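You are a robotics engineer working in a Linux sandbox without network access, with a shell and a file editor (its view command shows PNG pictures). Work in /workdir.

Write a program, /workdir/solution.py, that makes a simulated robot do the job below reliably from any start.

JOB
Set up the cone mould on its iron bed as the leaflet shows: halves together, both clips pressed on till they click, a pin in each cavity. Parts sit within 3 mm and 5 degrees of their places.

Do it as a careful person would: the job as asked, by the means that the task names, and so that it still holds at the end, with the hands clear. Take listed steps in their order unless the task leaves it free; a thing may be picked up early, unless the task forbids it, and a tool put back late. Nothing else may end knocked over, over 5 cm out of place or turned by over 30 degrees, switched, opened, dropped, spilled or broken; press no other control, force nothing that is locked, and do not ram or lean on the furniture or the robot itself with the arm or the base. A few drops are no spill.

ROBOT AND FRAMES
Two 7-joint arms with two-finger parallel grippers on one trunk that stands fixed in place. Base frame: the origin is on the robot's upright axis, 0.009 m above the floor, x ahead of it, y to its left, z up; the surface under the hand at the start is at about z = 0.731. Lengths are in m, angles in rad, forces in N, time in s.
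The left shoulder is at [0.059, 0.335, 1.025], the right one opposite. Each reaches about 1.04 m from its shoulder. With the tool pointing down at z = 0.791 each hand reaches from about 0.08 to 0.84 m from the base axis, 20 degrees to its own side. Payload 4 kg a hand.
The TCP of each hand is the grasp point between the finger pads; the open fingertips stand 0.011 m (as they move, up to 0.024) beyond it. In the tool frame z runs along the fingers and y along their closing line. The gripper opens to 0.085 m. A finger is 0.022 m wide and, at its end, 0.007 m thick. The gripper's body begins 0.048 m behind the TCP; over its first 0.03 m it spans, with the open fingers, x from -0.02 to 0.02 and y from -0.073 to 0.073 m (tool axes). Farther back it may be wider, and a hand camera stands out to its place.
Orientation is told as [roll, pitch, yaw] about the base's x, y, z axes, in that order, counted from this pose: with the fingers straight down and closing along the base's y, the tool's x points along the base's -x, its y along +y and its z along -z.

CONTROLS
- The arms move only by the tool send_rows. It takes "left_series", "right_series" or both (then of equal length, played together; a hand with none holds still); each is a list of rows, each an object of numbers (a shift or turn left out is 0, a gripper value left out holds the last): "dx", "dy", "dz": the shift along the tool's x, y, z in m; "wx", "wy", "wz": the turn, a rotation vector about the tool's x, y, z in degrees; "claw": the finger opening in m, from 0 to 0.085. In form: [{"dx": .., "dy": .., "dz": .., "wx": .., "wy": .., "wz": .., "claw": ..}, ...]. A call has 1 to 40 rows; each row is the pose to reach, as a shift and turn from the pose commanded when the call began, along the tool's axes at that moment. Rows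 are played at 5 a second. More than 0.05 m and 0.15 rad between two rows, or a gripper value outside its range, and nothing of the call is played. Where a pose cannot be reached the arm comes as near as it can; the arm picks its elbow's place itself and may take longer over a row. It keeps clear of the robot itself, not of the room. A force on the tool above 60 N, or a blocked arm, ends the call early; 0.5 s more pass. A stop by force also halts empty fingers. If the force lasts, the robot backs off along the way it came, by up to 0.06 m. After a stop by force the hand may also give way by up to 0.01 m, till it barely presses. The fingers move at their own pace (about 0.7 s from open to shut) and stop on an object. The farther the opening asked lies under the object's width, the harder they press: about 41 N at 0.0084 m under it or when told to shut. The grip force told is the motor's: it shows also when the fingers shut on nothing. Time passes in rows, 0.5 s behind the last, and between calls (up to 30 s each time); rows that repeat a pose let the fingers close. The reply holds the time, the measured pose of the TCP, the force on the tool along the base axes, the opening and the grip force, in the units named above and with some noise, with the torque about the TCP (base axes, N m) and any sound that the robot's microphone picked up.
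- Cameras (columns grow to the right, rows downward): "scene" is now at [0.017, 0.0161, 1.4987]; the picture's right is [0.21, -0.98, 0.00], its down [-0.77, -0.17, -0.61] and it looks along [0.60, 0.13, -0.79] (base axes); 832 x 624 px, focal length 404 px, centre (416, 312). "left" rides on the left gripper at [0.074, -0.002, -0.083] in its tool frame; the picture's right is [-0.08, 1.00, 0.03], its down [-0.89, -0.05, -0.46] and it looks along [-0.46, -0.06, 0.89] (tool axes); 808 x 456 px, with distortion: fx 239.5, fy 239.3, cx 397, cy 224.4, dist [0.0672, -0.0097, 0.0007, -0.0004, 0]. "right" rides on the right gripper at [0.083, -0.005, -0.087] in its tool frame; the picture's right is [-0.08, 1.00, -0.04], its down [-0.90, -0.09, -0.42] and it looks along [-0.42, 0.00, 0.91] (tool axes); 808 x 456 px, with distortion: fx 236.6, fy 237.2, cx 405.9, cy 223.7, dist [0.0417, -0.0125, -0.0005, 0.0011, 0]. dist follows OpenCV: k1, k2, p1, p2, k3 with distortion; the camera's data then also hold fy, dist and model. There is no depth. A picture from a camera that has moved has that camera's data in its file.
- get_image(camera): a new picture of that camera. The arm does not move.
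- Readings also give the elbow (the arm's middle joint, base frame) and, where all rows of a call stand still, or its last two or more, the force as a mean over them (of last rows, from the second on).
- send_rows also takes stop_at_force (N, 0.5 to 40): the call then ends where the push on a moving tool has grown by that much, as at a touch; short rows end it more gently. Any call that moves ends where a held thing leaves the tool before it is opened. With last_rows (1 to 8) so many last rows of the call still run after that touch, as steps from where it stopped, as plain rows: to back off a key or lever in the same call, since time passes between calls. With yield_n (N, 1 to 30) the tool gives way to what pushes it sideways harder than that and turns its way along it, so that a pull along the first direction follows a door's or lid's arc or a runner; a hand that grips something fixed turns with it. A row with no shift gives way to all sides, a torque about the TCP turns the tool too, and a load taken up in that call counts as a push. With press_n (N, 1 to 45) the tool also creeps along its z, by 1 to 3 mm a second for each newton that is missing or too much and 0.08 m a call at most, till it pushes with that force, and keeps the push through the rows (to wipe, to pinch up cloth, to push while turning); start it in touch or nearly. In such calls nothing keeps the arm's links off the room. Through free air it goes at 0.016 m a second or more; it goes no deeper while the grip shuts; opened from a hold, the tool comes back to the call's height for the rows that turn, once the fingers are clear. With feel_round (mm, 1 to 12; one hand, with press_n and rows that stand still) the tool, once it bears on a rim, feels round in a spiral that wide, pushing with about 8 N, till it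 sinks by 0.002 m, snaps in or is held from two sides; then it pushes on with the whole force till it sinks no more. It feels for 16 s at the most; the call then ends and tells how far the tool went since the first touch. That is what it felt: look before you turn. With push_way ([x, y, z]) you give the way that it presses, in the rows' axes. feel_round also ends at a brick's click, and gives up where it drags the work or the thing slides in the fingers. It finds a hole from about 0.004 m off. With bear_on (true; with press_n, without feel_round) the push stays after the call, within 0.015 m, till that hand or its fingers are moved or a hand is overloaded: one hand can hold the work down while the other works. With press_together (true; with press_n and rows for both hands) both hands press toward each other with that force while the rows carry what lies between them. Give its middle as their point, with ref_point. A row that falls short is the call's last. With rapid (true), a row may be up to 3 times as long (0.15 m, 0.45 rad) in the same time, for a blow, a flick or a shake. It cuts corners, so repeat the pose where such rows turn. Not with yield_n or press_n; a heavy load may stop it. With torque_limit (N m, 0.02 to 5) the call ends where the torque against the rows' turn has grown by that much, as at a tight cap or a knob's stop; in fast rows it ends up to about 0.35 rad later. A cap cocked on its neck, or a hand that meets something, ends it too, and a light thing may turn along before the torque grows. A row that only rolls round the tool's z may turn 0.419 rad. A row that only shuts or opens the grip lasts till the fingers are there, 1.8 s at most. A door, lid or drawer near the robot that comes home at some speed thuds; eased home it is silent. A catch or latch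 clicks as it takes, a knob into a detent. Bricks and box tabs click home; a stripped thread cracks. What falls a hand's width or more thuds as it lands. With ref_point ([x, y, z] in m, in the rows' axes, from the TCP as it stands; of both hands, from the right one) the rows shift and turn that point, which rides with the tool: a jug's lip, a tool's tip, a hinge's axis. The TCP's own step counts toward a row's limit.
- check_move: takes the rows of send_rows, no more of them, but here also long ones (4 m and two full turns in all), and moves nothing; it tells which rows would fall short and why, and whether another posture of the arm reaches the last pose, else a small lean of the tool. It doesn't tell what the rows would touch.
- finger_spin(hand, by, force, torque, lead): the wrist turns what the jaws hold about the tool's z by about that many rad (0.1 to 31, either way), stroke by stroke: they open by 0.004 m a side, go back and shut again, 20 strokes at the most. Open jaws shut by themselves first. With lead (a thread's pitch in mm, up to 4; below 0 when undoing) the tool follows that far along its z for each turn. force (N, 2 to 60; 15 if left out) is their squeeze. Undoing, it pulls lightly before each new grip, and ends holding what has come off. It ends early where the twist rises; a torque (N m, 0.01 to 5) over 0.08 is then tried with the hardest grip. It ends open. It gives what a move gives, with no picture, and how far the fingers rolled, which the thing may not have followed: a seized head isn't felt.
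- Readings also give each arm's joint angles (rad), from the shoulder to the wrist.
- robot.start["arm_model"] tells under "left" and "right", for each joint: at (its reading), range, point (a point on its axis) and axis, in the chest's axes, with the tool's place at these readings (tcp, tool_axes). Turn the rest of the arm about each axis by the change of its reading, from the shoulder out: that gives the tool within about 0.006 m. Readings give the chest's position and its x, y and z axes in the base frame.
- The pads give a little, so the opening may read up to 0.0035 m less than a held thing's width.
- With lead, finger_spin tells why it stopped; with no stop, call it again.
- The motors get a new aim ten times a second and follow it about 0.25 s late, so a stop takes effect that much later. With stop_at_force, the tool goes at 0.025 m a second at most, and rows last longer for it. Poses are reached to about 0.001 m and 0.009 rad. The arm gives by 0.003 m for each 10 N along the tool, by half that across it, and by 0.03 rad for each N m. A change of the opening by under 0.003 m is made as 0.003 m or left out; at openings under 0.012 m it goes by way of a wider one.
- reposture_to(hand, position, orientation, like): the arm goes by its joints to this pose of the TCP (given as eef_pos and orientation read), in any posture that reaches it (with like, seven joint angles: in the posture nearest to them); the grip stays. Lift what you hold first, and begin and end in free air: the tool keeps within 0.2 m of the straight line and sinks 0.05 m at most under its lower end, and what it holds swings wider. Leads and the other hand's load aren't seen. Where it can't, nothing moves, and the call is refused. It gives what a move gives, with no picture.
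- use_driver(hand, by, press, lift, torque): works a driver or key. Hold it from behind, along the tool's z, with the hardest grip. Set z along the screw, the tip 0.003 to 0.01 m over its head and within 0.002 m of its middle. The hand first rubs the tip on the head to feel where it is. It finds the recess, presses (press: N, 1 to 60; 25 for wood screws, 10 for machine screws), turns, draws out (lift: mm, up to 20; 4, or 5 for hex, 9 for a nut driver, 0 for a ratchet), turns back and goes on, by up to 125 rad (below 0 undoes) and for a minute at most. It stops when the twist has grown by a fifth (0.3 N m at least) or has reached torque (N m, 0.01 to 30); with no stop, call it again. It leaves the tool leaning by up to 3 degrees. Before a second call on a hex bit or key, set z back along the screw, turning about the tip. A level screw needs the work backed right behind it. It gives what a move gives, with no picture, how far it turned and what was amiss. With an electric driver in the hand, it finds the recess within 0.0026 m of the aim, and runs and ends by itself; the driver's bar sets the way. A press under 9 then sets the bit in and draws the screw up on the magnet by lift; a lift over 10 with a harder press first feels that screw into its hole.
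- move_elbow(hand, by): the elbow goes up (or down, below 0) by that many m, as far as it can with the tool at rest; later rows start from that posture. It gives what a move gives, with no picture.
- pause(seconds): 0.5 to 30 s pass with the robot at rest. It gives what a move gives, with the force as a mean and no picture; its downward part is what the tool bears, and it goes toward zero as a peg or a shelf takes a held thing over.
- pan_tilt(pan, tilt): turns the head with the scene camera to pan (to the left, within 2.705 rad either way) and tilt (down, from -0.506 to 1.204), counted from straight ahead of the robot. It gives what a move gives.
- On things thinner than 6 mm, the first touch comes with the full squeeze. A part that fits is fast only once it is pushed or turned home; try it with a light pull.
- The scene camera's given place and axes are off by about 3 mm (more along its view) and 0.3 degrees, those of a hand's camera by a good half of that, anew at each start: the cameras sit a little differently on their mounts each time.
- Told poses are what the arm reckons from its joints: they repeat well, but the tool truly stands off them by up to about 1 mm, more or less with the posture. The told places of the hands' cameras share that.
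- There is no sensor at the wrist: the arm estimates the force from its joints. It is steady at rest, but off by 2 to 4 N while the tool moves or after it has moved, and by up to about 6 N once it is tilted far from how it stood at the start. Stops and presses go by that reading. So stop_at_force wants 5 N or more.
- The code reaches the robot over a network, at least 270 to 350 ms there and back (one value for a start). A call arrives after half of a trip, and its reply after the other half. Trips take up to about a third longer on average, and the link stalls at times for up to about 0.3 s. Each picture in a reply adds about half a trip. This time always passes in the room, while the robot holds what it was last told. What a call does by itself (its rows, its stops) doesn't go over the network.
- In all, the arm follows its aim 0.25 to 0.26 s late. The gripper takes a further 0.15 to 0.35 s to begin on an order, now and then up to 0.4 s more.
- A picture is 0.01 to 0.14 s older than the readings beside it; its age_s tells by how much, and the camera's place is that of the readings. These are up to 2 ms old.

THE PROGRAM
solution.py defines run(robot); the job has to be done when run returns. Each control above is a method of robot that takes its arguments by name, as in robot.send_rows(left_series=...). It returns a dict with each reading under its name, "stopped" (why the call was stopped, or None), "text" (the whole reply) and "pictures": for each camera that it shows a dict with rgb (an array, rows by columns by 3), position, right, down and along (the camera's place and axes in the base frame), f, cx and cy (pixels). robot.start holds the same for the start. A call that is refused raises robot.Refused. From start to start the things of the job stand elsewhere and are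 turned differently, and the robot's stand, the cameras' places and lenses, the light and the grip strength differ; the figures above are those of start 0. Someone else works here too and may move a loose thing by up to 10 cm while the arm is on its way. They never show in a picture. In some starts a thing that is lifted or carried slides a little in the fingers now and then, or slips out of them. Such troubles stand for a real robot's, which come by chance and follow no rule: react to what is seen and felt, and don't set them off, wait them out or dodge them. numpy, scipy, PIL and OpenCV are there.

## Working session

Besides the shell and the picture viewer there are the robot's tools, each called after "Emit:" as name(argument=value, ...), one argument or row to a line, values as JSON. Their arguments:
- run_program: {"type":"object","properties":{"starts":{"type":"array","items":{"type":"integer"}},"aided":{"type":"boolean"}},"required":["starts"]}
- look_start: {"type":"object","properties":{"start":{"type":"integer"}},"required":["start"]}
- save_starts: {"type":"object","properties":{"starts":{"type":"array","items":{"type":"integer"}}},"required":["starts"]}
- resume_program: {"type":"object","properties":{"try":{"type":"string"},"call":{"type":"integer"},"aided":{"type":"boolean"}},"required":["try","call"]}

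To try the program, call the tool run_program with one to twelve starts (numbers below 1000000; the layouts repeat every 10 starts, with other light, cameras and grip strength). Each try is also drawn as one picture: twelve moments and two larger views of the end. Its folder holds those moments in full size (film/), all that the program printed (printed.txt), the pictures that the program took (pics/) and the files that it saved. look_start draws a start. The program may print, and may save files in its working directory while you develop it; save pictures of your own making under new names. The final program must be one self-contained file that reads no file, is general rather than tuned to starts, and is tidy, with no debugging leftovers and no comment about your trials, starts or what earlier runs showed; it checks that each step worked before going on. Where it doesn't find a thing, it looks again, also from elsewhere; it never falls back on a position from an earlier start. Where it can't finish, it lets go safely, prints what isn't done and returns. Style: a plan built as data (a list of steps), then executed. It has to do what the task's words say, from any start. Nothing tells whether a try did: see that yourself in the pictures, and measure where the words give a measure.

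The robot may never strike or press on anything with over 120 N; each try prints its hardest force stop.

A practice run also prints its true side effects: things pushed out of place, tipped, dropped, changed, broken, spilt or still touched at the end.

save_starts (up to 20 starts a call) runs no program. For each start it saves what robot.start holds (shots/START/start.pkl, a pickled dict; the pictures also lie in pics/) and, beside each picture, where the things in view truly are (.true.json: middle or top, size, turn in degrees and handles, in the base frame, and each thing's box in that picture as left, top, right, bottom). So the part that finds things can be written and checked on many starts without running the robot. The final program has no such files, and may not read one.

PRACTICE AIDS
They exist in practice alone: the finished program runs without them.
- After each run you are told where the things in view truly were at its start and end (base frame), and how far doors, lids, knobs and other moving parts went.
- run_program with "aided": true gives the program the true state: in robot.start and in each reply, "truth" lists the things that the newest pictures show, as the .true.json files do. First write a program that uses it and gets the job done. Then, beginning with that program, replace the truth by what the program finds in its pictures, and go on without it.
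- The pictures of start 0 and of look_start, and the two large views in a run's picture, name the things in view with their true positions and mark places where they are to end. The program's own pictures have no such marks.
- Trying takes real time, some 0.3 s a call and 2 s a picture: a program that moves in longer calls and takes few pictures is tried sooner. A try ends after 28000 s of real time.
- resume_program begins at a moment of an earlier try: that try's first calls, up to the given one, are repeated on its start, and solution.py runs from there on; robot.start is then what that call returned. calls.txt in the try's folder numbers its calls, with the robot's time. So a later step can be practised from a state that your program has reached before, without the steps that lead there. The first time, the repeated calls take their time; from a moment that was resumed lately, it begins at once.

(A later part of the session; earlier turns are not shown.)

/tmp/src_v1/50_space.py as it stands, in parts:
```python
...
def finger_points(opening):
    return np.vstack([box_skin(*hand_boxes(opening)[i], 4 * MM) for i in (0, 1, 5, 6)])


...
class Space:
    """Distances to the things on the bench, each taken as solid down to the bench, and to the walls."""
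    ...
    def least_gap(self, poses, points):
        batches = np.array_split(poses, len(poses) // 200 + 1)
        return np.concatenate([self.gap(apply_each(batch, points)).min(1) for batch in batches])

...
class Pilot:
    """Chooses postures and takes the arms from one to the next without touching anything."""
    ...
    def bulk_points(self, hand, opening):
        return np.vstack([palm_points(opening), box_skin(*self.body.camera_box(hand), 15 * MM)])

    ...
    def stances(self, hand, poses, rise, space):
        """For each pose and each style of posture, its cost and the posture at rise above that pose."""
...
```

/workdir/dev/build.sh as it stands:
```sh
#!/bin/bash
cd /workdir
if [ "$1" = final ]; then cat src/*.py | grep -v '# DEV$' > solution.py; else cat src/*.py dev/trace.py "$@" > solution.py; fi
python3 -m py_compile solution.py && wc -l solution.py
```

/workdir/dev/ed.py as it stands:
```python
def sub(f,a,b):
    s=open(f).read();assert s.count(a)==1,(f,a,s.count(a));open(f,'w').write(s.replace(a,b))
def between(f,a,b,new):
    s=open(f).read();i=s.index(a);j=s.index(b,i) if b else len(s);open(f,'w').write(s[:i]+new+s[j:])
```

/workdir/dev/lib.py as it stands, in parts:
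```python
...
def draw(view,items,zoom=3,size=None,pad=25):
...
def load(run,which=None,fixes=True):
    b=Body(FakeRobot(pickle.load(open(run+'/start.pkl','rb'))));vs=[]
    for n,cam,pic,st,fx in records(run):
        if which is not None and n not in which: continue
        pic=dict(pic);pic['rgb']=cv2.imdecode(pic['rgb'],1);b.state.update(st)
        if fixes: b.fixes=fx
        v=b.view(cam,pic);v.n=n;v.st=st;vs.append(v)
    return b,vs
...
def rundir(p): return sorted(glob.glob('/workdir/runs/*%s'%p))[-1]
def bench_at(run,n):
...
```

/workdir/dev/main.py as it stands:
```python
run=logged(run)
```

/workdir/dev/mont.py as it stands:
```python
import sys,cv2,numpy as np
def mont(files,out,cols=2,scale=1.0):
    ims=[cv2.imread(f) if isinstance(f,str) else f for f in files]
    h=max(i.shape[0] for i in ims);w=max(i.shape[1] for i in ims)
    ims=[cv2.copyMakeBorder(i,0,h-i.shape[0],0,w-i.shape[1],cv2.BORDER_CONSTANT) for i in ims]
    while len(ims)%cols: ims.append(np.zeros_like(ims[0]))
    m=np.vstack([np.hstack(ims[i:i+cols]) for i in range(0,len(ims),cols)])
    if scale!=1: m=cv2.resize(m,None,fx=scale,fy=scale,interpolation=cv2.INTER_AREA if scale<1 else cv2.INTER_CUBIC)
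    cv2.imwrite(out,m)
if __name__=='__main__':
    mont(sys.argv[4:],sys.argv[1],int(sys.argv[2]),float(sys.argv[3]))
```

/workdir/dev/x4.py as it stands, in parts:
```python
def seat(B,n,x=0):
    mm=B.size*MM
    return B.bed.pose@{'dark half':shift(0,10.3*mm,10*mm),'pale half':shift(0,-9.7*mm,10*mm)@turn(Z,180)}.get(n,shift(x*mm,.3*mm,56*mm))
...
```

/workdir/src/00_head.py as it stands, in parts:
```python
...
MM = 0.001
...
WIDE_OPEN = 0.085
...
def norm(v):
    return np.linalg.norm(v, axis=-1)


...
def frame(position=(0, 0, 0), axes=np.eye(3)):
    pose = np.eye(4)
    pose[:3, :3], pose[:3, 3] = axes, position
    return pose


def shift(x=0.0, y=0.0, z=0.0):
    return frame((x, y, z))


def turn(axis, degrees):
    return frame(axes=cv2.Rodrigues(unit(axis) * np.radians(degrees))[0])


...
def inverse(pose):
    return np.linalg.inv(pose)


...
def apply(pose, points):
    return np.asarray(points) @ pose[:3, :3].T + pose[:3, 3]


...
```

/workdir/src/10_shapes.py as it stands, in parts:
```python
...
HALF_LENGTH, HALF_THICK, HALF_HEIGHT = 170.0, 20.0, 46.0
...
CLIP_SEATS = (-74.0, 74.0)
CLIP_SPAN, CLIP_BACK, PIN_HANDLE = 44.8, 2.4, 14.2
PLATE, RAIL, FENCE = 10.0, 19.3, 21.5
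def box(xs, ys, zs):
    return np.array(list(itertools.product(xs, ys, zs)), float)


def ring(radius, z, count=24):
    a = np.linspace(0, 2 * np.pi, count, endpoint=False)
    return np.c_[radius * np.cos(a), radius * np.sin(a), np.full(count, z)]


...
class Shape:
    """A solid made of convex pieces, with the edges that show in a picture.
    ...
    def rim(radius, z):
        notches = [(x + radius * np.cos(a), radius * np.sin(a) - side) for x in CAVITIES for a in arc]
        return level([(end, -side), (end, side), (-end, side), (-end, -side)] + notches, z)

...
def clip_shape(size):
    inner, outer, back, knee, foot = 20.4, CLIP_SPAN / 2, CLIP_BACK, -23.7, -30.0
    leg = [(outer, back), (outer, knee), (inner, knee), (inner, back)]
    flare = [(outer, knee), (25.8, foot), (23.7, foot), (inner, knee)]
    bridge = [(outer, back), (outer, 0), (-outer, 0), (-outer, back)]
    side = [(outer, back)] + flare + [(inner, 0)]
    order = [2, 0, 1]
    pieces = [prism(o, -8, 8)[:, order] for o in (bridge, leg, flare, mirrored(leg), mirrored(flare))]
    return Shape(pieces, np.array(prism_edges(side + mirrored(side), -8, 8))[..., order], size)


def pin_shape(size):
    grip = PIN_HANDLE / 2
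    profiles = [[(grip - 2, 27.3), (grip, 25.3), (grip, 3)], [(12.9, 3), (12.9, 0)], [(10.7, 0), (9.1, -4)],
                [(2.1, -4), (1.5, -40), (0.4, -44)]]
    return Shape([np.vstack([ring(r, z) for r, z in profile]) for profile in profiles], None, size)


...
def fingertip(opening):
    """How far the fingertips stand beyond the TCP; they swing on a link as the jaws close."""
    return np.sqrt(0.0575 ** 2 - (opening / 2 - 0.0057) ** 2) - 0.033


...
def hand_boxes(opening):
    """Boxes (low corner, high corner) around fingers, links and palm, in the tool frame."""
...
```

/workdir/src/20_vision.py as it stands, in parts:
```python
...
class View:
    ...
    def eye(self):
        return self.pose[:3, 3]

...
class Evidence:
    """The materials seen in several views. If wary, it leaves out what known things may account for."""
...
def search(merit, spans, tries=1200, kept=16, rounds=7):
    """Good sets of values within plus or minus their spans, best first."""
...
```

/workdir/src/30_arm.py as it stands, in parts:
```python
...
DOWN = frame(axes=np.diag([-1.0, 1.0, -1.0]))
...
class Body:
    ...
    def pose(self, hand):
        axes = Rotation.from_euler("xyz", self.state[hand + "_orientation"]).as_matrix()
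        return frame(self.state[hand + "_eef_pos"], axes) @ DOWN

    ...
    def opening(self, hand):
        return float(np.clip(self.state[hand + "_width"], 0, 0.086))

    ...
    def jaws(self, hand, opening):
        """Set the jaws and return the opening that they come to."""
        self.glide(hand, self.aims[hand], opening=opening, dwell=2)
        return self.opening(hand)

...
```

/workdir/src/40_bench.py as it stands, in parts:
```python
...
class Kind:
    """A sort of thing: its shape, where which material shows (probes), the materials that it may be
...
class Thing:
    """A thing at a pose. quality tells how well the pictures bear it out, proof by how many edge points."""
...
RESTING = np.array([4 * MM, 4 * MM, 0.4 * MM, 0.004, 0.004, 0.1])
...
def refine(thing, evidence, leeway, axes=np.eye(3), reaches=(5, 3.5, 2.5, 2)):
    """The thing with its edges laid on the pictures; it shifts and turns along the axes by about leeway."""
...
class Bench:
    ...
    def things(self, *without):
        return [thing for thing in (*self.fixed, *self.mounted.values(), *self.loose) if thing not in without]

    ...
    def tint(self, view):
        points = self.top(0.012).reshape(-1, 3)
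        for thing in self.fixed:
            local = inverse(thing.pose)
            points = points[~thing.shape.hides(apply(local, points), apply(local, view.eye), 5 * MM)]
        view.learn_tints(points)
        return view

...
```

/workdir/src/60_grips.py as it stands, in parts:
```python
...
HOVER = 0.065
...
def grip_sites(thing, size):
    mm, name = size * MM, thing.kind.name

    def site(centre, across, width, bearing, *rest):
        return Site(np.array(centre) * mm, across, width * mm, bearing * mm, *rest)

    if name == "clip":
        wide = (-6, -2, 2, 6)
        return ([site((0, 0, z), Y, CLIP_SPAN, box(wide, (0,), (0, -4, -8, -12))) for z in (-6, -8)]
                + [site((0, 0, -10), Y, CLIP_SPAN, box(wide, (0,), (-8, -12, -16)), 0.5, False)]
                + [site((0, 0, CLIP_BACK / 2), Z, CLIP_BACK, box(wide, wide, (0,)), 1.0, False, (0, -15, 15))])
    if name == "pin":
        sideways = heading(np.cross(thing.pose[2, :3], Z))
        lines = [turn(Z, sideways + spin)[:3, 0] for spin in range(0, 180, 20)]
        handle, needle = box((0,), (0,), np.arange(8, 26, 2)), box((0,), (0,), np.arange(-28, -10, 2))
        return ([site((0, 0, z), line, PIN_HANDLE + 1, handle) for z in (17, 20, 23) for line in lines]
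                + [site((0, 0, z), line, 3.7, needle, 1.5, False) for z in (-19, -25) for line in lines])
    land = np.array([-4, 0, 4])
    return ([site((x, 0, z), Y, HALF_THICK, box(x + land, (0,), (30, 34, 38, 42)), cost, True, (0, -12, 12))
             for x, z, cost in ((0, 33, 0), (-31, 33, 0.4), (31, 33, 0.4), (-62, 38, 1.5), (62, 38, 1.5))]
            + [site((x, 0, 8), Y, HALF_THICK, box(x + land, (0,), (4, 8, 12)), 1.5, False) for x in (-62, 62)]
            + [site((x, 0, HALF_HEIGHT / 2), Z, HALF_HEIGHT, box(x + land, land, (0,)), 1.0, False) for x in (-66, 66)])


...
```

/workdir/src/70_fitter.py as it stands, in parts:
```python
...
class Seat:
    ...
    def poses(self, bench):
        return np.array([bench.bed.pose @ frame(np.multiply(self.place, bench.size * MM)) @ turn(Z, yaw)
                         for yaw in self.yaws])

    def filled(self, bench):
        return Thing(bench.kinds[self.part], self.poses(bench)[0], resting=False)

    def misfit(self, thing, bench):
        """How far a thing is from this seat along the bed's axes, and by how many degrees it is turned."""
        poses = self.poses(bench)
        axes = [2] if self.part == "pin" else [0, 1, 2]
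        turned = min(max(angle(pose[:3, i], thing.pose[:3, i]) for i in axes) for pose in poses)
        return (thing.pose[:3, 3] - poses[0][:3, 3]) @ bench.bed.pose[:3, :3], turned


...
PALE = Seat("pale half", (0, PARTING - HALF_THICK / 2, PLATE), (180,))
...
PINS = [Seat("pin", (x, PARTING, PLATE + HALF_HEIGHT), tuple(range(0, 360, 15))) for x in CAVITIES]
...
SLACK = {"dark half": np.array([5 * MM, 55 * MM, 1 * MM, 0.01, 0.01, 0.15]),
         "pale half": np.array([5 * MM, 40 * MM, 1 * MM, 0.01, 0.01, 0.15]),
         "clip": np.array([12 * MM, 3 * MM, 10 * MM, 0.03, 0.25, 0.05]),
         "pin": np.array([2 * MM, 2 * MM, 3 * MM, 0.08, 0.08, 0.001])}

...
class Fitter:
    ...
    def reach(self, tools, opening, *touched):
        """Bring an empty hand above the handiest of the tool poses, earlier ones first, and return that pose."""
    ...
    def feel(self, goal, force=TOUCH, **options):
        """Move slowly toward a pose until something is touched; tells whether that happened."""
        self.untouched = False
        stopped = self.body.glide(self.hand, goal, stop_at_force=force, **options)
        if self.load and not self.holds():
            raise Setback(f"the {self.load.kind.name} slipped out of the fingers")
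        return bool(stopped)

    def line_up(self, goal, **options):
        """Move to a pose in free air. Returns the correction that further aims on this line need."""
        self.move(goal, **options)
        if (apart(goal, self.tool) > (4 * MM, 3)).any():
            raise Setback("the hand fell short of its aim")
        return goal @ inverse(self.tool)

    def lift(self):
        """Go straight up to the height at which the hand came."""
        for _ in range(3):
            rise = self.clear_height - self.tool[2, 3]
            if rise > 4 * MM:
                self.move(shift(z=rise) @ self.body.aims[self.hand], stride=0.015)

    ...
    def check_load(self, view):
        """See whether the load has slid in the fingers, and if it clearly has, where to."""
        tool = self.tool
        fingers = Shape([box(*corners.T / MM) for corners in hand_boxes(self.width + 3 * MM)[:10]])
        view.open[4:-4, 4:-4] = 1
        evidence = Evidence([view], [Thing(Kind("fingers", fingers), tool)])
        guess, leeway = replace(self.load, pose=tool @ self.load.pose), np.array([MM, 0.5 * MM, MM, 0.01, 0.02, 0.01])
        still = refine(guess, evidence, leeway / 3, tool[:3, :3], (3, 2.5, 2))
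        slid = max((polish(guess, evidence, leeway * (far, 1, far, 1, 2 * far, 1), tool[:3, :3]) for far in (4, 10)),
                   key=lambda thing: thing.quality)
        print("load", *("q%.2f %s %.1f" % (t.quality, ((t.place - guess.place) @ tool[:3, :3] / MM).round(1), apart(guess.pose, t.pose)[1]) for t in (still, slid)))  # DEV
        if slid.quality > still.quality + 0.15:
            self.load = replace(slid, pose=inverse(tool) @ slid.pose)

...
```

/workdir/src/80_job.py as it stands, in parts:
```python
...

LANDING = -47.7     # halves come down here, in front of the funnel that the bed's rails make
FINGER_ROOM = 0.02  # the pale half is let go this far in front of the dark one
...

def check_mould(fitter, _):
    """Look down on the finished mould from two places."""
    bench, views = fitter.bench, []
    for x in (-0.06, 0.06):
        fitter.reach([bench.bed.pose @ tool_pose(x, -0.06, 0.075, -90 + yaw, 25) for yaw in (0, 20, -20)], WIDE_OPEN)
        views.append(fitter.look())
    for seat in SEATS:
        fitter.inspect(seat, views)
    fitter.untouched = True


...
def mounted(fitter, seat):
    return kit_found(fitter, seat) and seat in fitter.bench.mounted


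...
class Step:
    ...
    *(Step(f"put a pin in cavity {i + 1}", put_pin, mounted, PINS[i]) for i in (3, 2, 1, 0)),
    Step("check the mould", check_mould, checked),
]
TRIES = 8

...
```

View /workdir/pics/a.png

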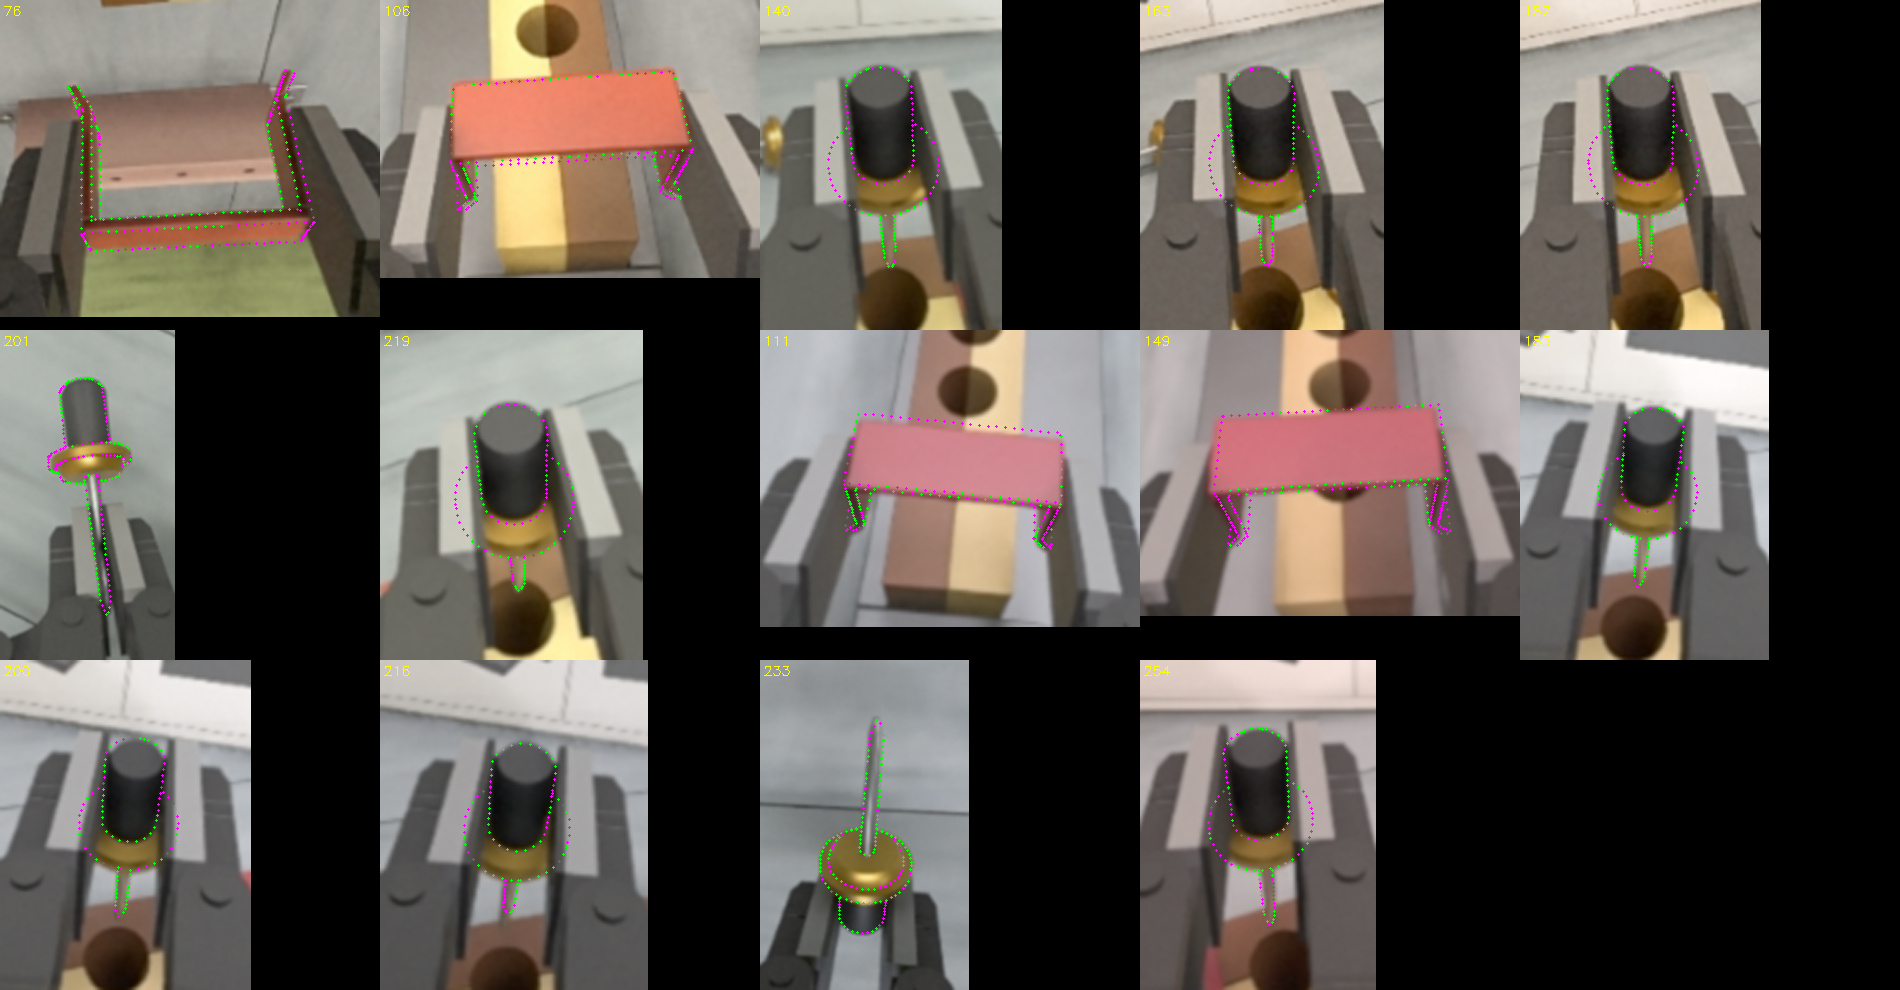

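```bash
cd /workdir && cat > dev/ex9.py <<'E'
from lib import *
import re
ims=[]
for r,ns in(('start42',(140,201)),('start43',(233,254))):
    run=rundir(r)
    for n in ns:
        B=bench_at(run,n);b,(v,)=load(run,[n]);T=b.pose(v.camera);v.open[:]=1
        t=refine(replace(B.load,pose=T@B.load.pose),Evidence([B.tint(v)]),np.array([MM,.5*MM,MM,.01,.02,.01]),T[:3,:3])
        ims.append(draw(v,[(t.shape,t.pose)],size=(480,950),pad=6))
mont(ims,'pics/a.png',4,1)
E
python3 dev/ex9.py
```

```text
(no output)
```

View /workdir/pics/a.png

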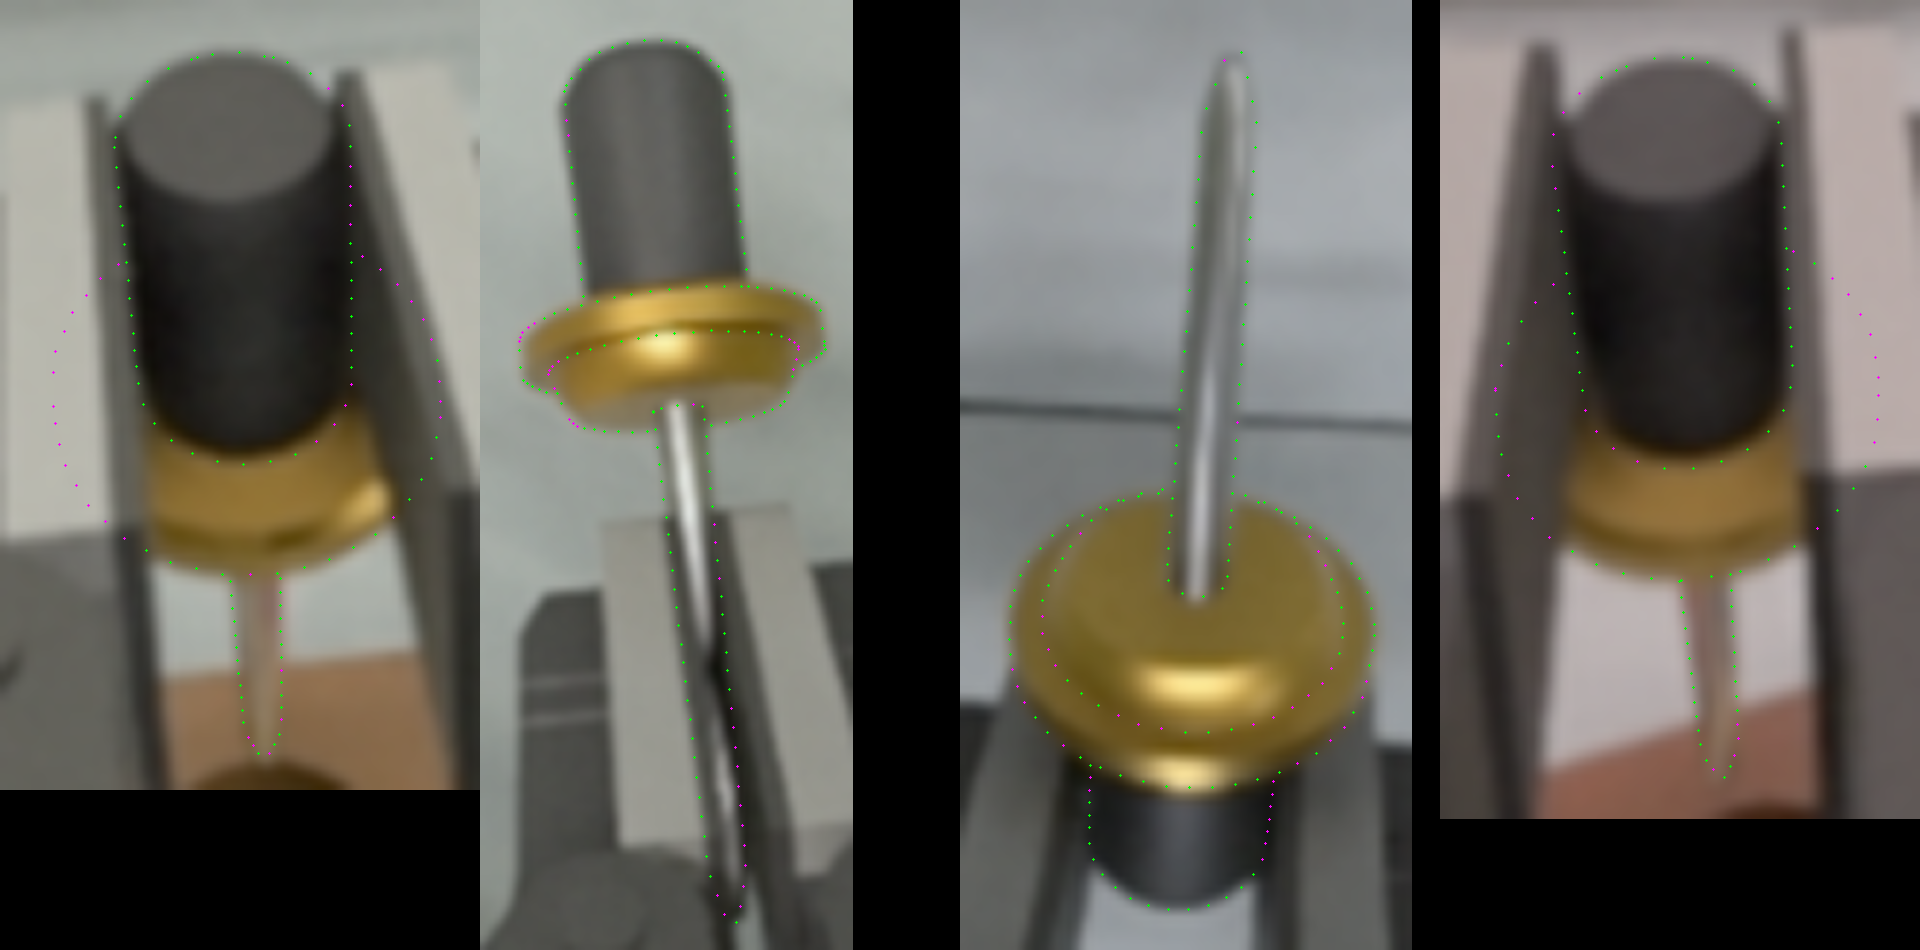

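```bash
cd /workdir && cat > dev/ex9.py <<'E'
from lib import *
import re
data=[]
for r in('011_start42','011_start43'):
    run=rundir(r);L=open(run+'/log.txt').read().split('\n')
    for i,l in enumerate(L):
        if l.startswith(('load','seen pin')):
            n=int(re.search(r'#(\d+)',L[i-1])[1]);B=bench_at(run,n);b,(v,)=load(run,[n]);T=b.pose(v.camera);B.tint(v)
            if l[0]=='l':
                if B.load.kind.name!='pin':continue
                v.open[4:-4,4:-4]=1
                fingers=Shape([box(*c.T/MM) for c in hand_boxes(b.opening(v.camera)+3*MM)[:10]])
                data.append((B.size,T@B.load.pose,Evidence([v],[Thing(Kind('f',fingers),T)]),np.array([MM,MM,MM,.01,.003,.01])*.5,T[:3,:3]))
            else:
                th=min(B.loose,key=lambda t:norm(t.place-T[:3,3]));data.append((B.size,th.pose,Evidence([v]),RESTING,np.eye(3)))
def shape(p,size):
    rt,zt,rh,zc,rb,zf,rf,rp,rq,zp,rn,rm,zn=p
    profiles=[[(rt,zt),(rt,zt-.3)],[(rt,zt-.3),(rh,zc),(rb,zf)],[(rf,zf),(rf,0)],[(rp,0),(rq,zp)],[(rn,zp),(rm,-40),(.4,zn)]]
    return Shape([np.vstack([ring(r,z) for r,z in pr]) for pr in profiles],None,size)
def score(p):
    sh={s:Kind('pin',shape(p,s),heart=np.zeros(3)) for s in {d[0] for d in data}}
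    return np.mean([refine(Thing(sh[s],pose),ev,lw,ax,(3,2.5,2)).quality for s,pose,ev,lw,ax in data])
p=np.array([6.2,27.2,7.1,25.8,7.1,3,12.9,10.7,9.1,-4,2.1,1.5,-44]);best=score(p);print(len(data),best)
for step in(.4,.2):
  for i in range(len(p)):
    for sg in(1,-1):
        while True:
            q=p.copy();q[i]+=sg*step;s=score(q)
            if s>best+.0007:p,best=q,s
            else:break
  print(p,best)
E
time python3 dev/ex9.py
```

```text
20 0.6457648832155121
[  6.2  27.2   7.1  25.    6.7   3.   12.5  10.3   9.1  -3.6   2.5   1.5 -43.6] 0.6764373912439318
[  6.2  27.2   7.3  25.    6.7   3.4  12.5  10.3   9.1  -3.6   2.5   1.5 -43.6] 0.6966362825986376
real	0m8.337s
user	0m8.041s
sys	0m0.405s
```

```bash
cd /workdir && python3 - <<'E'
import sys;sys.path.insert(0,'dev')
from ed import *
f='src/10_shapes.py'
between(f,"    grip = PIN_HANDLE / 2\n","    return Shape([np.vstack([ring","""    profiles = [[(6.2, 27.2), (6.2, 26.9)], [(6.2, 26.9), (7.2, 25), (6.7, 3.3)], [(12.6, 3.3), (12.6, 0)],
                [(10.3, 0), (9.1, -3.7)], [(2.3, -3.7), (1.5, -40), (0.4, -43.7)]]
""")
sub(f,"44.8, 2.4, 14.2","45.0, 2.4, 15.4")
sub(f,"20.4, CLIP_SPAN / 2, CLIP_BACK","20.4, 22.4, CLIP_BACK")
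sub('src/60_grips.py',"PIN_HANDLE + 1","PIN_HANDLE")
f='src/70_fitter.py'
sub(f,"leeway / 3, tool","leeway * 0.7, tool")
sub(f,"""        return np.array([bench.bed.pose @ frame(np.multiply(self.place, bench.size * MM)) @ turn(Z, yaw)
                         for yaw in self.yaws])
""",'''        """The poses that are right for the part; clips and pins go by where the mould was last seen."""
        place = np.multiply(self.place, bench.size * MM)
        if "half" not in self.part and PALE in bench.mounted:
            place[:2] += PALE.misfit(bench.mounted[PALE], bench)[0][:2]
        return np.array([bench.bed.pose @ frame(place) @ turn(Z, yaw) for yaw in self.yaws])
''')
sub(f,'"pale half": np.array([5 * MM, 40 * MM,','"pale half": np.array([5 * MM, 25 * MM,')
sub(f,'np.array([2 * MM, 2 * MM, 3 * MM, 0.08, 0.08, 0.001])','np.array([9 * MM, 9 * MM, 6 * MM, 0.25, 0.25, 0.001])')
f='src/80_job.py'
sub(f,"LANDING = -47.7 ","LANDING = -56.0 ")
sub(f,'''def check_mould(''','''def centre_pin(fitter, seat):
    """Close the jaws over the cavity, across the mould and then along it, so that the pin drops off the rim."""
    width = PIN_HANDLE * fitter.bench.size * MM
    above = seat.poses(fitter.bench)[0] @ shift(z=0.012 + fingertip(width))
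    for yaws, spare in (((0, 180), 0.04), ((90, -90), 0.008)):
        tool = fitter.reach([above @ turn(Z, yaw) @ DOWN for yaw in yaws], width + spare, fitter.bench.mounted[seat])
        lag = fitter.line_up(shift(z=0.03) @ tool, opening=width + spare, stride=0.01, dwell=3)
        if not fitter.feel(lag @ tool):
            fitter.body.jaws(fitter.hand, width - MM)
            fitter.body.jaws(fitter.hand, width + 6 * MM)
        fitter.lift()
    fitter.bench.mounted[seat] = seat.filled(fitter.bench)
    check_mould(fitter, seat)


def check_mould(''')
sub(f,'''check_mould, checked),
''','''check_mould, checked),
    *(Step(f"centre the pin in cavity {i + 1}", centre_pin, in_place, seat) for i, seat in enumerate(PINS)),
''')
E
dev/build.sh dev/main.py; cat > dev/log.sh <<'E'
#!/bin/bash
for s in "$@"; do d=$(ls -d /workdir/runs/*_start$s | tail -1); echo "== $d"; grep -v '^   #\|^STEP' $d/log.txt | cut -c1-170; done
E
chmod +x dev/log.sh
```

```text
2148 solution.py
```

Emit:
run_program(
  starts=[40,41,44,45],
)

```text
start 40: the program ran to its end; ended at 683 s after 254 calls; force stops 0; side effects: none; picture: runs/012_start40/film.png
truly, at the start (base frame, m): dark mould half middle [0.476, -0.156, 0.755], turned 55.0 degrees; pale mould half middle [0.82, 0.22, 0.755], turned 81.0 degrees; piercing pin middle [0.503, 0.12, 0.746], turned 167.0 degrees; piercing pin middle [0.528, 0.264, 0.746], turned -68.0 degrees; piercing pin middle [0.716, -0.022, 0.746], turned 125.0 degrees; piercing pin middle [0.619, 0.11, 0.746], turned -76.0 degrees; red spring clip middle [0.715, -0.184, 0.739], turned 167.0 degrees; red spring clip middle [0.779, -0.032, 0.739], turned 0.0 degrees; ring burr middle [0.561, -0.5, 0.742], turned -110.0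 degrees; burr spindle middle [0.697, -0.516, 0.81], turned -91.0 degrees
truly, at the end (base frame, m): dark mould half middle [0.643, -0.08, 0.765], turned -91.0 degrees; pale mould half middle [0.627, -0.08, 0.765], turned -91.0 degrees; piercing pin middle [0.637, -0.095, 0.779], turned 74.0 degrees; piercing pin middle [0.637, -0.064, 0.779], turned 73.0 degrees; piercing pin middle [0.638, -0.033, 0.779], turned 178.0 degrees; piercing pin middle [0.637, -0.127, 0.779], turned 74.0 degrees; red spring clip middle [0.639, -0.005, 0.774], turned 89.0 degrees; red spring clip middle [0.637, -0.155, 0.774], turned -92.0 degrees; ring burr middle [0.561, -0.5, 0.742], turned -110.0 degrees
#254 The cone mould is set up.

start 41: the program ran to its end; ended at 372 s after 167 calls; force stops 0; side effects: none; picture: runs/012_start41/film.png
truly, at the start (base frame, m): dark mould half middle [0.457, 0.092, 0.754], turned -95.0 degrees; pale mould half middle [0.675, -0.144, 0.754], turned -117.0 degrees; piercing pin middle [0.689, 0.32, 0.746], turned 127.0 degrees; piercing pin middle [0.497, 0.326, 0.746], turned 148.0 degrees; piercing pin middle [0.63, 0.134, 0.746], turned 81.0 degrees; piercing pin middle [0.584, 0.198, 0.746], turned 88.0 degrees; red spring clip middle [0.735, -0.006, 0.739], turned 95.0 degrees; red spring clip middle [0.51, -0.144, 0.739], turned -89.0 degrees; burr spindle middle [0.68, -0.449, 0.805], turned -92.0 degrees; ring burr middle [0.498, -0.469, 0.743], turned -144.0 degrees; mould leaflet middle [0.909, -0.038, 0.869], turned -97.0 degrees; powder drawer middle [0.598, -0.533, 0.748], turned -54.0 degrees
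truly, at the end (base frame, m): dark mould half middle [0.638, -0.011, 0.764], turned -92.0 degrees; pale mould half middle [0.604, -0.01, 0.764], turned -92.0 degrees; piercing pin middle [0.689, 0.32, 0.746], turned 127.0 degrees; piercing pin middle [0.497, 0.326, 0.746], turned 148.0 degrees; piercing pin middle [0.63, 0.134, 0.746], turned 81.0 degrees; piercing pin middle [0.584, 0.198, 0.746], turned 88.0 degrees; red spring clip middle [0.735, -0.006, 0.739], turned 95.0 degrees; red spring clip middle [0.51, -0.144, 0.739], turned -89.0 degrees; ring burr middle [0.498, -0.469, 0.743], turned -144.0 degrees; powder drawer middle [0.598, -0.533, 0.748], turned -54.0 degrees
#50 push the halves together: neither hand can get there
#66 push the halves together: neither hand can get there
#82 push the halves together: neither hand can get there
#98 push the halves together: neither hand can get there
#114 push the halves together: neither hand can get there
#132 push the halves together: neither hand can get there
#148 push the halves together: neither hand can get there
#164 push the halves together: neither hand can get there
#167 Not done: push the halves together; put the left clip on; press the left clip till it clicks; put the right clip on; press the right clip till it clic

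start 44: the program ran to its end; ended at 792 s after 300 calls; force stops 0; side effects: none; picture: runs/012_start44/film.png
truly, at the start (base frame, m): dark mould half middle [0.709, 0.095, 0.773], turned -22.0 degrees; pale mould half middle [0.763, -0.212, 0.773], turned 90.0 degrees; piercing pin middle [0.759, 0.249, 0.792], turned -40.0 degrees; piercing pin middle [0.843, 0.147, 0.765], turned -117.0 degrees; piercing pin middle [0.666, 0.311, 0.765], turned -93.0 degrees; piercing pin middle [0.829, -0.093, 0.765], turned 8.0 degrees; red spring clip middle [0.545, -0.205, 0.757], turned -136.0 degrees; red spring clip middle [0.639, -0.412, 0.757], turned 86.0 degrees
truly, at the end (base frame, m): dark mould half middle [0.689, -0.044, 0.783], turned -90.0 degrees; pale mould half middle [0.673, -0.044, 0.783], turned -90.0 degrees; piercing pin middle [0.683, -0.092, 0.799], turned -87.0 degrees; piercing pin middle [0.683, -0.028, 0.799], turned 29.0 degrees; piercing pin middle [0.683, -0.06, 0.799], turned 75.0 degrees; piercing pin middle [0.683, 0.004, 0.799], turned 75.0 degrees; red spring clip middle [0.684, -0.121, 0.793], turned -90.0 degrees; red spring clip middle [0.683, 0.033, 0.793], turned -90.0 degrees; ring burr middle [0.575, -0.508, 0.761], turned -75.0 degrees
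#130 put a pin in cavity 4: the pin is no longer where it was
#149 put a pin in cavity 4: the pin is no longer where it was
#168 put a pin in cavity 4: the pin is no longer where it was
#189 put a pin in cavity 4: the pin is no longer where it was
#300 The cone mould is set up.

start 45: the program ran to its end; ended at 715 s after 277 calls; force stops 0; side effects: none; picture: runs/012_start45/film.png
truly, at the start (base frame, m): dark mould half middle [0.633, 0.272, 0.754], turned -31.0 degrees; pale mould half middle [0.515, -0.151, 0.754], turned 89.0 degrees; piercing pin middle [0.67, -0.1, 0.746], turned -15.0 degrees; piercing pin middle [0.733, -0.048, 0.746], turned -51.0 degrees; piercing pin middle [0.827, 0.187, 0.746], turned -128.0 degrees; piercing pin middle [0.423, -0.069, 0.746], turned -53.0 degrees; red spring clip middle [0.688, -0.221, 0.739], turned 145.0 degrees; red spring clip middle [0.606, -0.335, 0.739], turned -82.0 degrees; ring burr middle [0.469, -0.508, 0.743], turned -100.0 degrees; burr spindle middle [0.639, -0.541, 0.807], turned -96.0 degrees
truly, at the end (base frame, m): dark mould half middle [0.625, -0.103, 0.764], turned -96.0 degrees; pale mould half middle [0.609, -0.101, 0.764], turned -96.0 degrees; piercing pin middle [0.615, -0.149, 0.779], turned 85.0 degrees; piercing pin middle [0.624, -0.055, 0.779], turned 85.0 degrees; piercing pin middle [0.621, -0.086, 0.779], turned -5.0 degrees; piercing pin middle [0.618, -0.118, 0.779], turned 68.0 degrees; red spring clip middle [0.627, -0.028, 0.773], turned -95.0 degrees; red spring clip middle [0.612, -0.176, 0.773], turned -97.0 degrees; ring burr middle [0.469, -0.508, 0.743], turned -100.0 degrees; burr spindle middle [0.639, -0.541, 0.807], turned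 -96.0 degrees; powder drawer middle [0.498, -0.654, 0.747], turned -83.0 degrees
#277 The cone mould is set up.
```

```bash
cd /workdir && dev/log.sh 44 | grep -v 'inspect \(dark\|pale\)'; dev/log.sh 40 45 | grep 'CARRY\|load\|inspect clip'; cat > dev/ex9.py <<'E'
from lib import *
run=rundir('start41');B=bench_at(run,50);b,_=load(run,[50]);P=Pilot(b);seat=PALE
print(apply(inverse(B.bed.pose)@B.fixed[1].pose,B.fixed[1].shape.corners),[apply(inverse(B.bed.pose),t.place) for t in B.loose])
face = B.bed.pose @ shift(0, (seat.place[1] - HALF_THICK / 2) * B.size * MM, (PLATE * B.size + 4) * MM)
T=np.array([face @ turn(X, 15) @ shift(y=WIDE_OPEN / 2) @ turn(Z, yaw) @ turn(Y, tilt) @ DOWN @ shift(z=-fingertip(WIDE_OPEN)) for tilt in (0, 10, -10) for yaw in (0, 180)])
sp=Space(B,B.things(B.mounted[seat]));print(sp.least_gap(T,finger_points(.085)),sp.least_gap(T,P.bulk_points('left',.085)),P.stances('left',T,HOVER,sp)[0].min(1))
E
python3 dev/ex9.py
```

```text
== /workdir/runs/012_start44
stock 12s pale q0.83 [ 0.762 -0.212  0.772] | dark q0.74 [0.71  0.099 0.772] | clip q0.62 [ 0.542 -0.207  0.756] | clip q0.61 [ 0.639 -0.409  0.756] | pin q0.59 [0.658 0.
CARRY dark half [0.71  0.099 0.772]>[ 0.695 -0.044  0.758] 0.7 l c[ 0 34] o24 tilt 15>15 az -21>-90 g0.0
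seen dark half q0.78 [0.7 0.1]
load q0.67 [-0.7  0.   0.1] 0.2 q0.67 [-0.7  0.   0.2] 0.4
CARRY pale half [ 0.762 -0.212  0.772]>[ 0.654 -0.044  0.758] 1.1 r c[ 0 34] o24 tilt 8>8 az 89>-90 g0.0
seen pale half q0.89 [1.  0.2]
load q0.72 [-0.4 -0.3 -0.3] 0.2 q0.72 [-0.4 -0.3 -0.3] 0.2
CARRY clip [ 0.639 -0.409  0.756]>[0.685 0.034 0.806] 2.2 r c[ 0 -6] o24 tilt 60>-30 az -94>90 g1.3
seen clip q0.70 [0.9 0.4]
load q0.58 [ 0.3  0.  -0.4] 0.8 q0.57 [ 1.3 -0.  -1.1] 1.3
inspect clip q0.63 [0.6 0.4 2.8] 1.1
CARRY clip [ 0.542 -0.207  0.756]>[ 0.684 -0.12   0.806] 2.4 r c[ 0 -6] o24 tilt -30>60 az 44>90 g0.7
seen clip q0.68 [2.  0.1]
load q0.59 [-0.7  0.1  0.2] 0.7 q0.62 [-1.3  0.1  0.3] 2.3
inspect clip q0.62 [0.2 0.6 2.7] 0.3
CARRY pin [0.76 0.25 0.8 ]>[ 0.685 -0.092  0.806] 0.7 l c[ 0 18] o24 tilt 23>17 az -72>-72 g0.2
seen pin q0.65 [ 1.9 10. ]
put a pin in cavity 4: the pin is no longer where it was
inspect clip q0.71 [ 0.1 -0.   0.5] 0.5
inspect clip q0.72 [0.4 0.4 0.5] 0.5
inspect pin q0.19 [ 0.5 -8.1 -3.8] 24.9
stock 4s pin q0.70 [0.658 0.312 0.761] | pin q0.69 [0.836 0.151 0.762] | pin q0.71 [ 0.83  -0.101  0.762] | pin q0.70 FREE [0.759 0.25  0.8  ]
CARRY pin [0.759 0.25  0.8  ]>[ 0.684 -0.092  0.806] 0.7 l c[ 0 18] o24 tilt -8>-14 az 58>2 g0.1
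seen pin q0.61 [ 1.4 16.7]
put a pin in cavity 4: the pin is no longer where it was
inspect clip q0.68 [-0.2  0.3  0.3] 0.6
inspect clip q0.68 [0.1 0.7 0.3] 0.7
inspect pin q0.27 [-8.2 -9.5 -8.2] 11.4
stock 3s pin q0.64 [0.658 0.312 0.762] | pin q0.70 [0.836 0.151 0.761] | pin q0.72 [ 0.83  -0.101  0.761] | pin q0.67 FREE [0.76 0.25 0.8 ]
CARRY pin [0.76 0.25 0.8 ]>[ 0.683 -0.093  0.806] 0.7 l c[ 0 18] o24 tilt 16>16 az -7>-17 g0.2
seen pin q0.54 [ 1.4 11.8]
put a pin in cavity 4: the pin is no longer where it was
inspect clip q0.68 [-0.2  0.2  0.5] 0.4
inspect clip q0.72 [0.1 0.5 0.2] 0.3
inspect pin q0.21 [ 9.6 -8.6 -8.2] 15.6
stock 4s pin q0.63 [0.658 0.312 0.761] | pin q0.67 [0.836 0.151 0.762] | pin q0.69 [ 0.83  -0.101  0.761] | pin q0.66 FREE [0.759 0.25  0.8  ]
CARRY pin [0.759 0.25  0.8  ]>[ 0.683 -0.092  0.806] 0.8 l c[ 0 18] o24 tilt 8>13 az 58>-9 g0.1
seen pin q0.68 [ 1.3 13.2]
put a pin in cavity 4: the pin is no longer where it was
inspect clip q0.64 [-0.1  0.5  0.4] 0.7
inspect clip q0.73 [0.2 0.3 0.4] 0.5
inspect pin q0.25 [-0.8 -6.9 -7.2] 10.9
stock 3s pin q0.62 [0.658 0.312 0.761] | pin q0.69 [0.836 0.151 0.762] | pin q0.68 [ 0.83  -0.101  0.762] | pin q0.63 FREE [0.76 0.25 0.8 ]
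CARRY pin [0.76 0.25 0.8 ]>[ 0.683 -0.092  0.806] 0.8 l c[ 0 21] o24 tilt -38>-44 az 69>25 g0.4
seen pin q0.73 [1.1 1.6]
load q0.72 [-0.5  0.2 -0.4] 0.2 q0.72 [-0.6  0.2 -0.3] 0.6
inspect pin q0.73 [-0.4 -0.   1.4] 1.4
CARRY pin [0.658 0.312 0.761]>[ 0.683 -0.06   0.806] 1.6 l c[ 0 24] o24 tilt -22>80 az -4>-15 g0.5
seen pin q0.73 [0.8 0. ]
load q0.59 [ 0.5 -0.  -0.4] 0.6 q0.68 [ 2.4  0.  -2.2] 0.4
inspect pin q0.62 [-0.5 -0.4  0.7] 1.0
CARRY pin [0.836 0.151 0.762]>[ 0.683 -0.028  0.806] 2.1 l c[ 0 21] o24 tilt 30>-73 az -28>-60 g0.3
seen pin q0.68 [0.4 1. ]
load q0.68 [ 0.3 -0.1 -0.4] 0.5 q0.69 [ 0.5 -0.1 -0.8] 1.0
inspect pin q0.49 [0.6 0.5 0.7] 1.7
CARRY pin [ 0.83  -0.101  0.762]>[0.515 0.075 0.761] 2.9 r c[  0 -20] o24 tilt 19>19 az 3>-95 g1.8
seen pin q0.64 [1.4 0.4]
load q0.36 [-0.2 -0.4 -0.1] 0.3 q0.38 [ 2.7 -0.4 -2.6] 0.5
left q0.58 [1.5 1. ]
CARRY pin [0.515 0.077 0.761]>[0.684 0.004 0.806] 1.3 r c[ 0 21] o24 tilt -30>73 az 1>-15 g0.4
seen pin q0.64 [3.8 0.5]
load q0.64 [ 0.5 -0.3 -0.3] 0.5 q0.66 [ 0.7 -0.2 -0.7] 0.5
inspect pin q0.71 [-1.6 -2.7  6.4] 0.6
inspect clip q0.69 [-0.2  0.2  0.9] 0.9
inspect clip q0.71 [-0.2  0.9  2.3] 1.0
inspect pin q0.71 [ 0.4 -0.7  1. ] 0.7
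inspect pin q0.70 [ 0.1 -0.9  1.7] 1.5
inspect pin q0.69 [-0.4 -0.7  1.4] 1.2
inspect pin q0.69 [-0.1 -0.6  1.2] 0.8
The cone mould is set up.
CARRY dark half [ 0.472 -0.154  0.754]>[ 0.648 -0.081  0.741] 0.7 r c[ 0 34] o24 tilt -15>-15 az -125>89 g0.0
load q0.74 [-0.5  0.2  0.5] 0.5 q0.74 [-0.5  0.2  0.5] 0.6
CARRY pale half [0.82  0.22  0.754]>[ 0.608 -0.081  0.741] 3.0 l c[ 0 34] o24 tilt -12>0 az -9>-91 g1.5
load q0.77 [ 0.5 -0.1 -1.8] 0.2 q0.77 [ 0.5 -0.1 -1.8] 0.2
CARRY clip [ 0.712 -0.183  0.739]>[ 0.639 -0.005  0.788] 3.1 l c[ 0 -6] o24 tilt -23>68 az -13>-91 g0.6
load q0.63 [-0.6  0.1  0.3] 0.2 q0.64 [-1.3  0.2  0.5] 1.9
inspect clip q0.61 [-2.   0.   0.9] 0.7
inspect clip q0.64 [0.1 0.3 0.7] 0.9
CARRY clip [ 0.783 -0.032  0.739]>[0.459 0.015 0.739] 1.7 r c[ 0 -6] o24 tilt 23>23 az -0>180 g0.6
load q0.71 [ 0.  -0.3 -0.3] 0.6 q0.70 [ 0.3 -0.4 -0.7] 0.8
CARRY clip [0.469 0.016 0.739]>[ 0.636 -0.157  0.788] 1.9 r c[ 0 -6] o24 tilt -30>60 az 0>89 g0.8
load q0.65 [-1.1  0.1  0.2] 0.2 q0.67 [-2.3  0.2  1. ] 2.2
inspect clip q0.72 [-0.2  1.8  1.9] 3.5
CARRY pin [0.611 0.108 0.744]>[ 0.637 -0.128  0.788] 1.1 l c[ 0 20] o24 tilt -22>80 az 14>-16 g0.1
load q0.69 [ 0.3 -0.1 -0. ] 0.4 q0.70 [ 0.  -0.1  0.2] 0.7
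CARRY pin [0.504 0.128 0.744]>[ 0.637 -0.097  0.788] 1.9 l c[ 0 23] o24 tilt -15>88 az -103>-16 g0.4
load q0.63 [-1.  -0.3 -0.8] 0.5 q0.64 [-1.9 -0.4 -0.1] 0.8
CARRY pin [0.521 0.26  0.744]>[ 0.638 -0.065  0.788] 2.1 l c[ 0 23] o24 tilt -22>80 az 21>-16 g0.5
load q0.67 [-0.8  0.3 -0.6] 0.2 q0.65 [-1.2  0.3 -0.3] 0.1
CARRY pin [ 0.708 -0.021  0.744]>[0.51  0.095 0.744] 2.2 r c[  0 -19] o24 tilt 7>8 az -10>-0 g1.5
load q0.51 [ 0.1 -0.2 -0. ] 0.2 q0.50 [ 0.4 -0.2 -0.3] 0.2
CARRY pin [0.511 0.094 0.744]>[ 0.638 -0.033  0.788] 1.5 r c[ 0 23] o24 tilt -23>81 az -1>-16 g0.5
load q0.75 [-0.1  0.  -0.1] 0.3 q0.76 [-0.7  0.1  0.5] 0.5
inspect clip q0.66 [ 0.1 -0.   0.9] 0.4
inspect clip q0.71 [-0.6 -0.   1. ] 1.0
CARRY pin [ 0.667 -0.108  0.743]>[0.505 0.068 0.743] 4.7 l c[  0 -25] o8 tilt 30>30 az -106>-150 g3.5
load q0.64 [ 0.5 -0.   0.4] 0.3 q0.66 [ 0.3 -0.   0.9] 0.6
CARRY dark half [0.634 0.276 0.753]>[ 0.629 -0.103  0.74 ] 0.7 l c[ 0 33] o24 tilt 15>15 az -30>-96 g0.0
load q0.57 [-0.2  0.2  0.1] 0.2 q0.56 [-0.3  0.2  0.6] 0.7
CARRY pale half [ 0.514 -0.151  0.753]>[ 0.589 -0.099  0.74 ] 0.9 l c[ 0 33] o24 tilt -0>-0 az 179>-96 g0.0
load q0.75 [0.1 0.2 0.6] 0.2 q0.75 [0.1 0.2 0.6] 0.2
CARRY clip [ 0.683 -0.219  0.738]>[0.444 0.154 0.738] 1.2 r c[ 0 -6] o24 tilt 8>8 az 145>180 g0.3
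load q0.65 [-0.3  0.2 -0.3] 0.1 q0.65 [-0.3  0.2 -0.4] 0.1
CARRY clip [0.454 0.154 0.738]>[ 0.626 -0.029  0.786] 2.7 r c[ 0 -8] o24 tilt 60>-30 az -0>84 g1.2
load q0.68 [ 0.1  0.  -0.5] 0.4 q0.68 [ 0.7  0.1 -1.1] 0.9
inspect clip q0.61 [-0.7  0.5  2.3] 1.4
inspect clip q0.66 [-1.   0.5  2.4] 3.9
CARRY clip [ 0.606 -0.339  0.738]>[ 0.61  -0.177  0.786] 1.9 r c[ 0 -6] o24 tilt -30>60 az 98>84 g0.8
load q0.68 [ 0.3  0.1 -0. ] 0.6 q0.69 [ 0.2  0.1 -0.3] 1.9
inspect clip q0.61 [1.1 1.7 0.9] 2.0
inspect clip q0.61 [-0.4  1.6  2.4] 2.2
CARRY pin [0.505 0.069 0.743]>[ 0.614 -0.148  0.786] 1.2 l c[ 0 20] o24 tilt -23>81 az 31>-6 g0.1
load q0.66 [ 0.2  0.5 -0.2] 0.3 q0.68 [ 0.3  0.5 -0.4] 0.6
CARRY pin [ 0.415 -0.074  0.743]>[ 0.618 -0.118  0.786] 1.6 l c[ 0 23] o24 tilt -22>80 az 36>-21 g0.5
load q0.60 [ 0.2  0.6 -0.1] 0.3 q0.58 [ 1.1  0.5 -0.8] 1.1
CARRY pin [0.82  0.192 0.743]>[ 0.621 -0.087  0.786] 3.3 l c[ 0 23] o24 tilt 30>-73 az -39>-96 g1.4
load q0.63 [ 0.2  0.5 -0.1] 0.6 q0.64 [ 0.2  0.4 -0.3] 1.6
CARRY pin [ 0.726 -0.053  0.743]>[0.527 0.086 0.743] 1.2 r c[ 0 20] o24 tilt -0>0 az -87>-82 g0.1
load q0.60 [ 0.3  0.2 -0.6] 0.4 q0.60 [ 0.2  0.1 -0.5] 0.4
CARRY pin [0.527 0.086 0.743]>[ 0.624 -0.056  0.786] 1.3 r c[ 0 20] o24 tilt -22>80 az -1>-6 g0.1
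load q0.68 [-0.1  0.3 -0.4] 0.0 q0.69 [ 2.1  0.3 -2.6] 1.2
inspect clip q0.65 [-0.3  0.   0.1] 1.1
inspect clip q0.72 [-0.  -0.1  0.3] 1.0
[[-0.2086  0.1967  0.    ]
 [-0.2017  0.2957  0.2744]
 [ 0.233   0.2657  0.2744]
 [ 0.2261  0.1666  0.    ]
 [-0.1948  0.3956  0.    ]
 [ 0.2399  0.3655  0.    ]] [array([-0.0131,  0.1012,  0.008 ]), array([ 0.1415, -0.118 ,  0.008 ]), array([-0.3384, -0.1472,  0.0127]), array([-0.3394,  0.0478,  0.0128]), array([-0.2074, -0.0497,  0.013 ]), array([-0.1442, -0.0013,  0.0127])]
[-0.0005 -0.0005 -0.0005 -0.0005 -0.0005 -0.0005] [0.0265 0.0265 0.0205 0.0205 0.0205 0.0205] [0.1266 0.1266 0.1179 0.1299 0.1299 0.1179]
```

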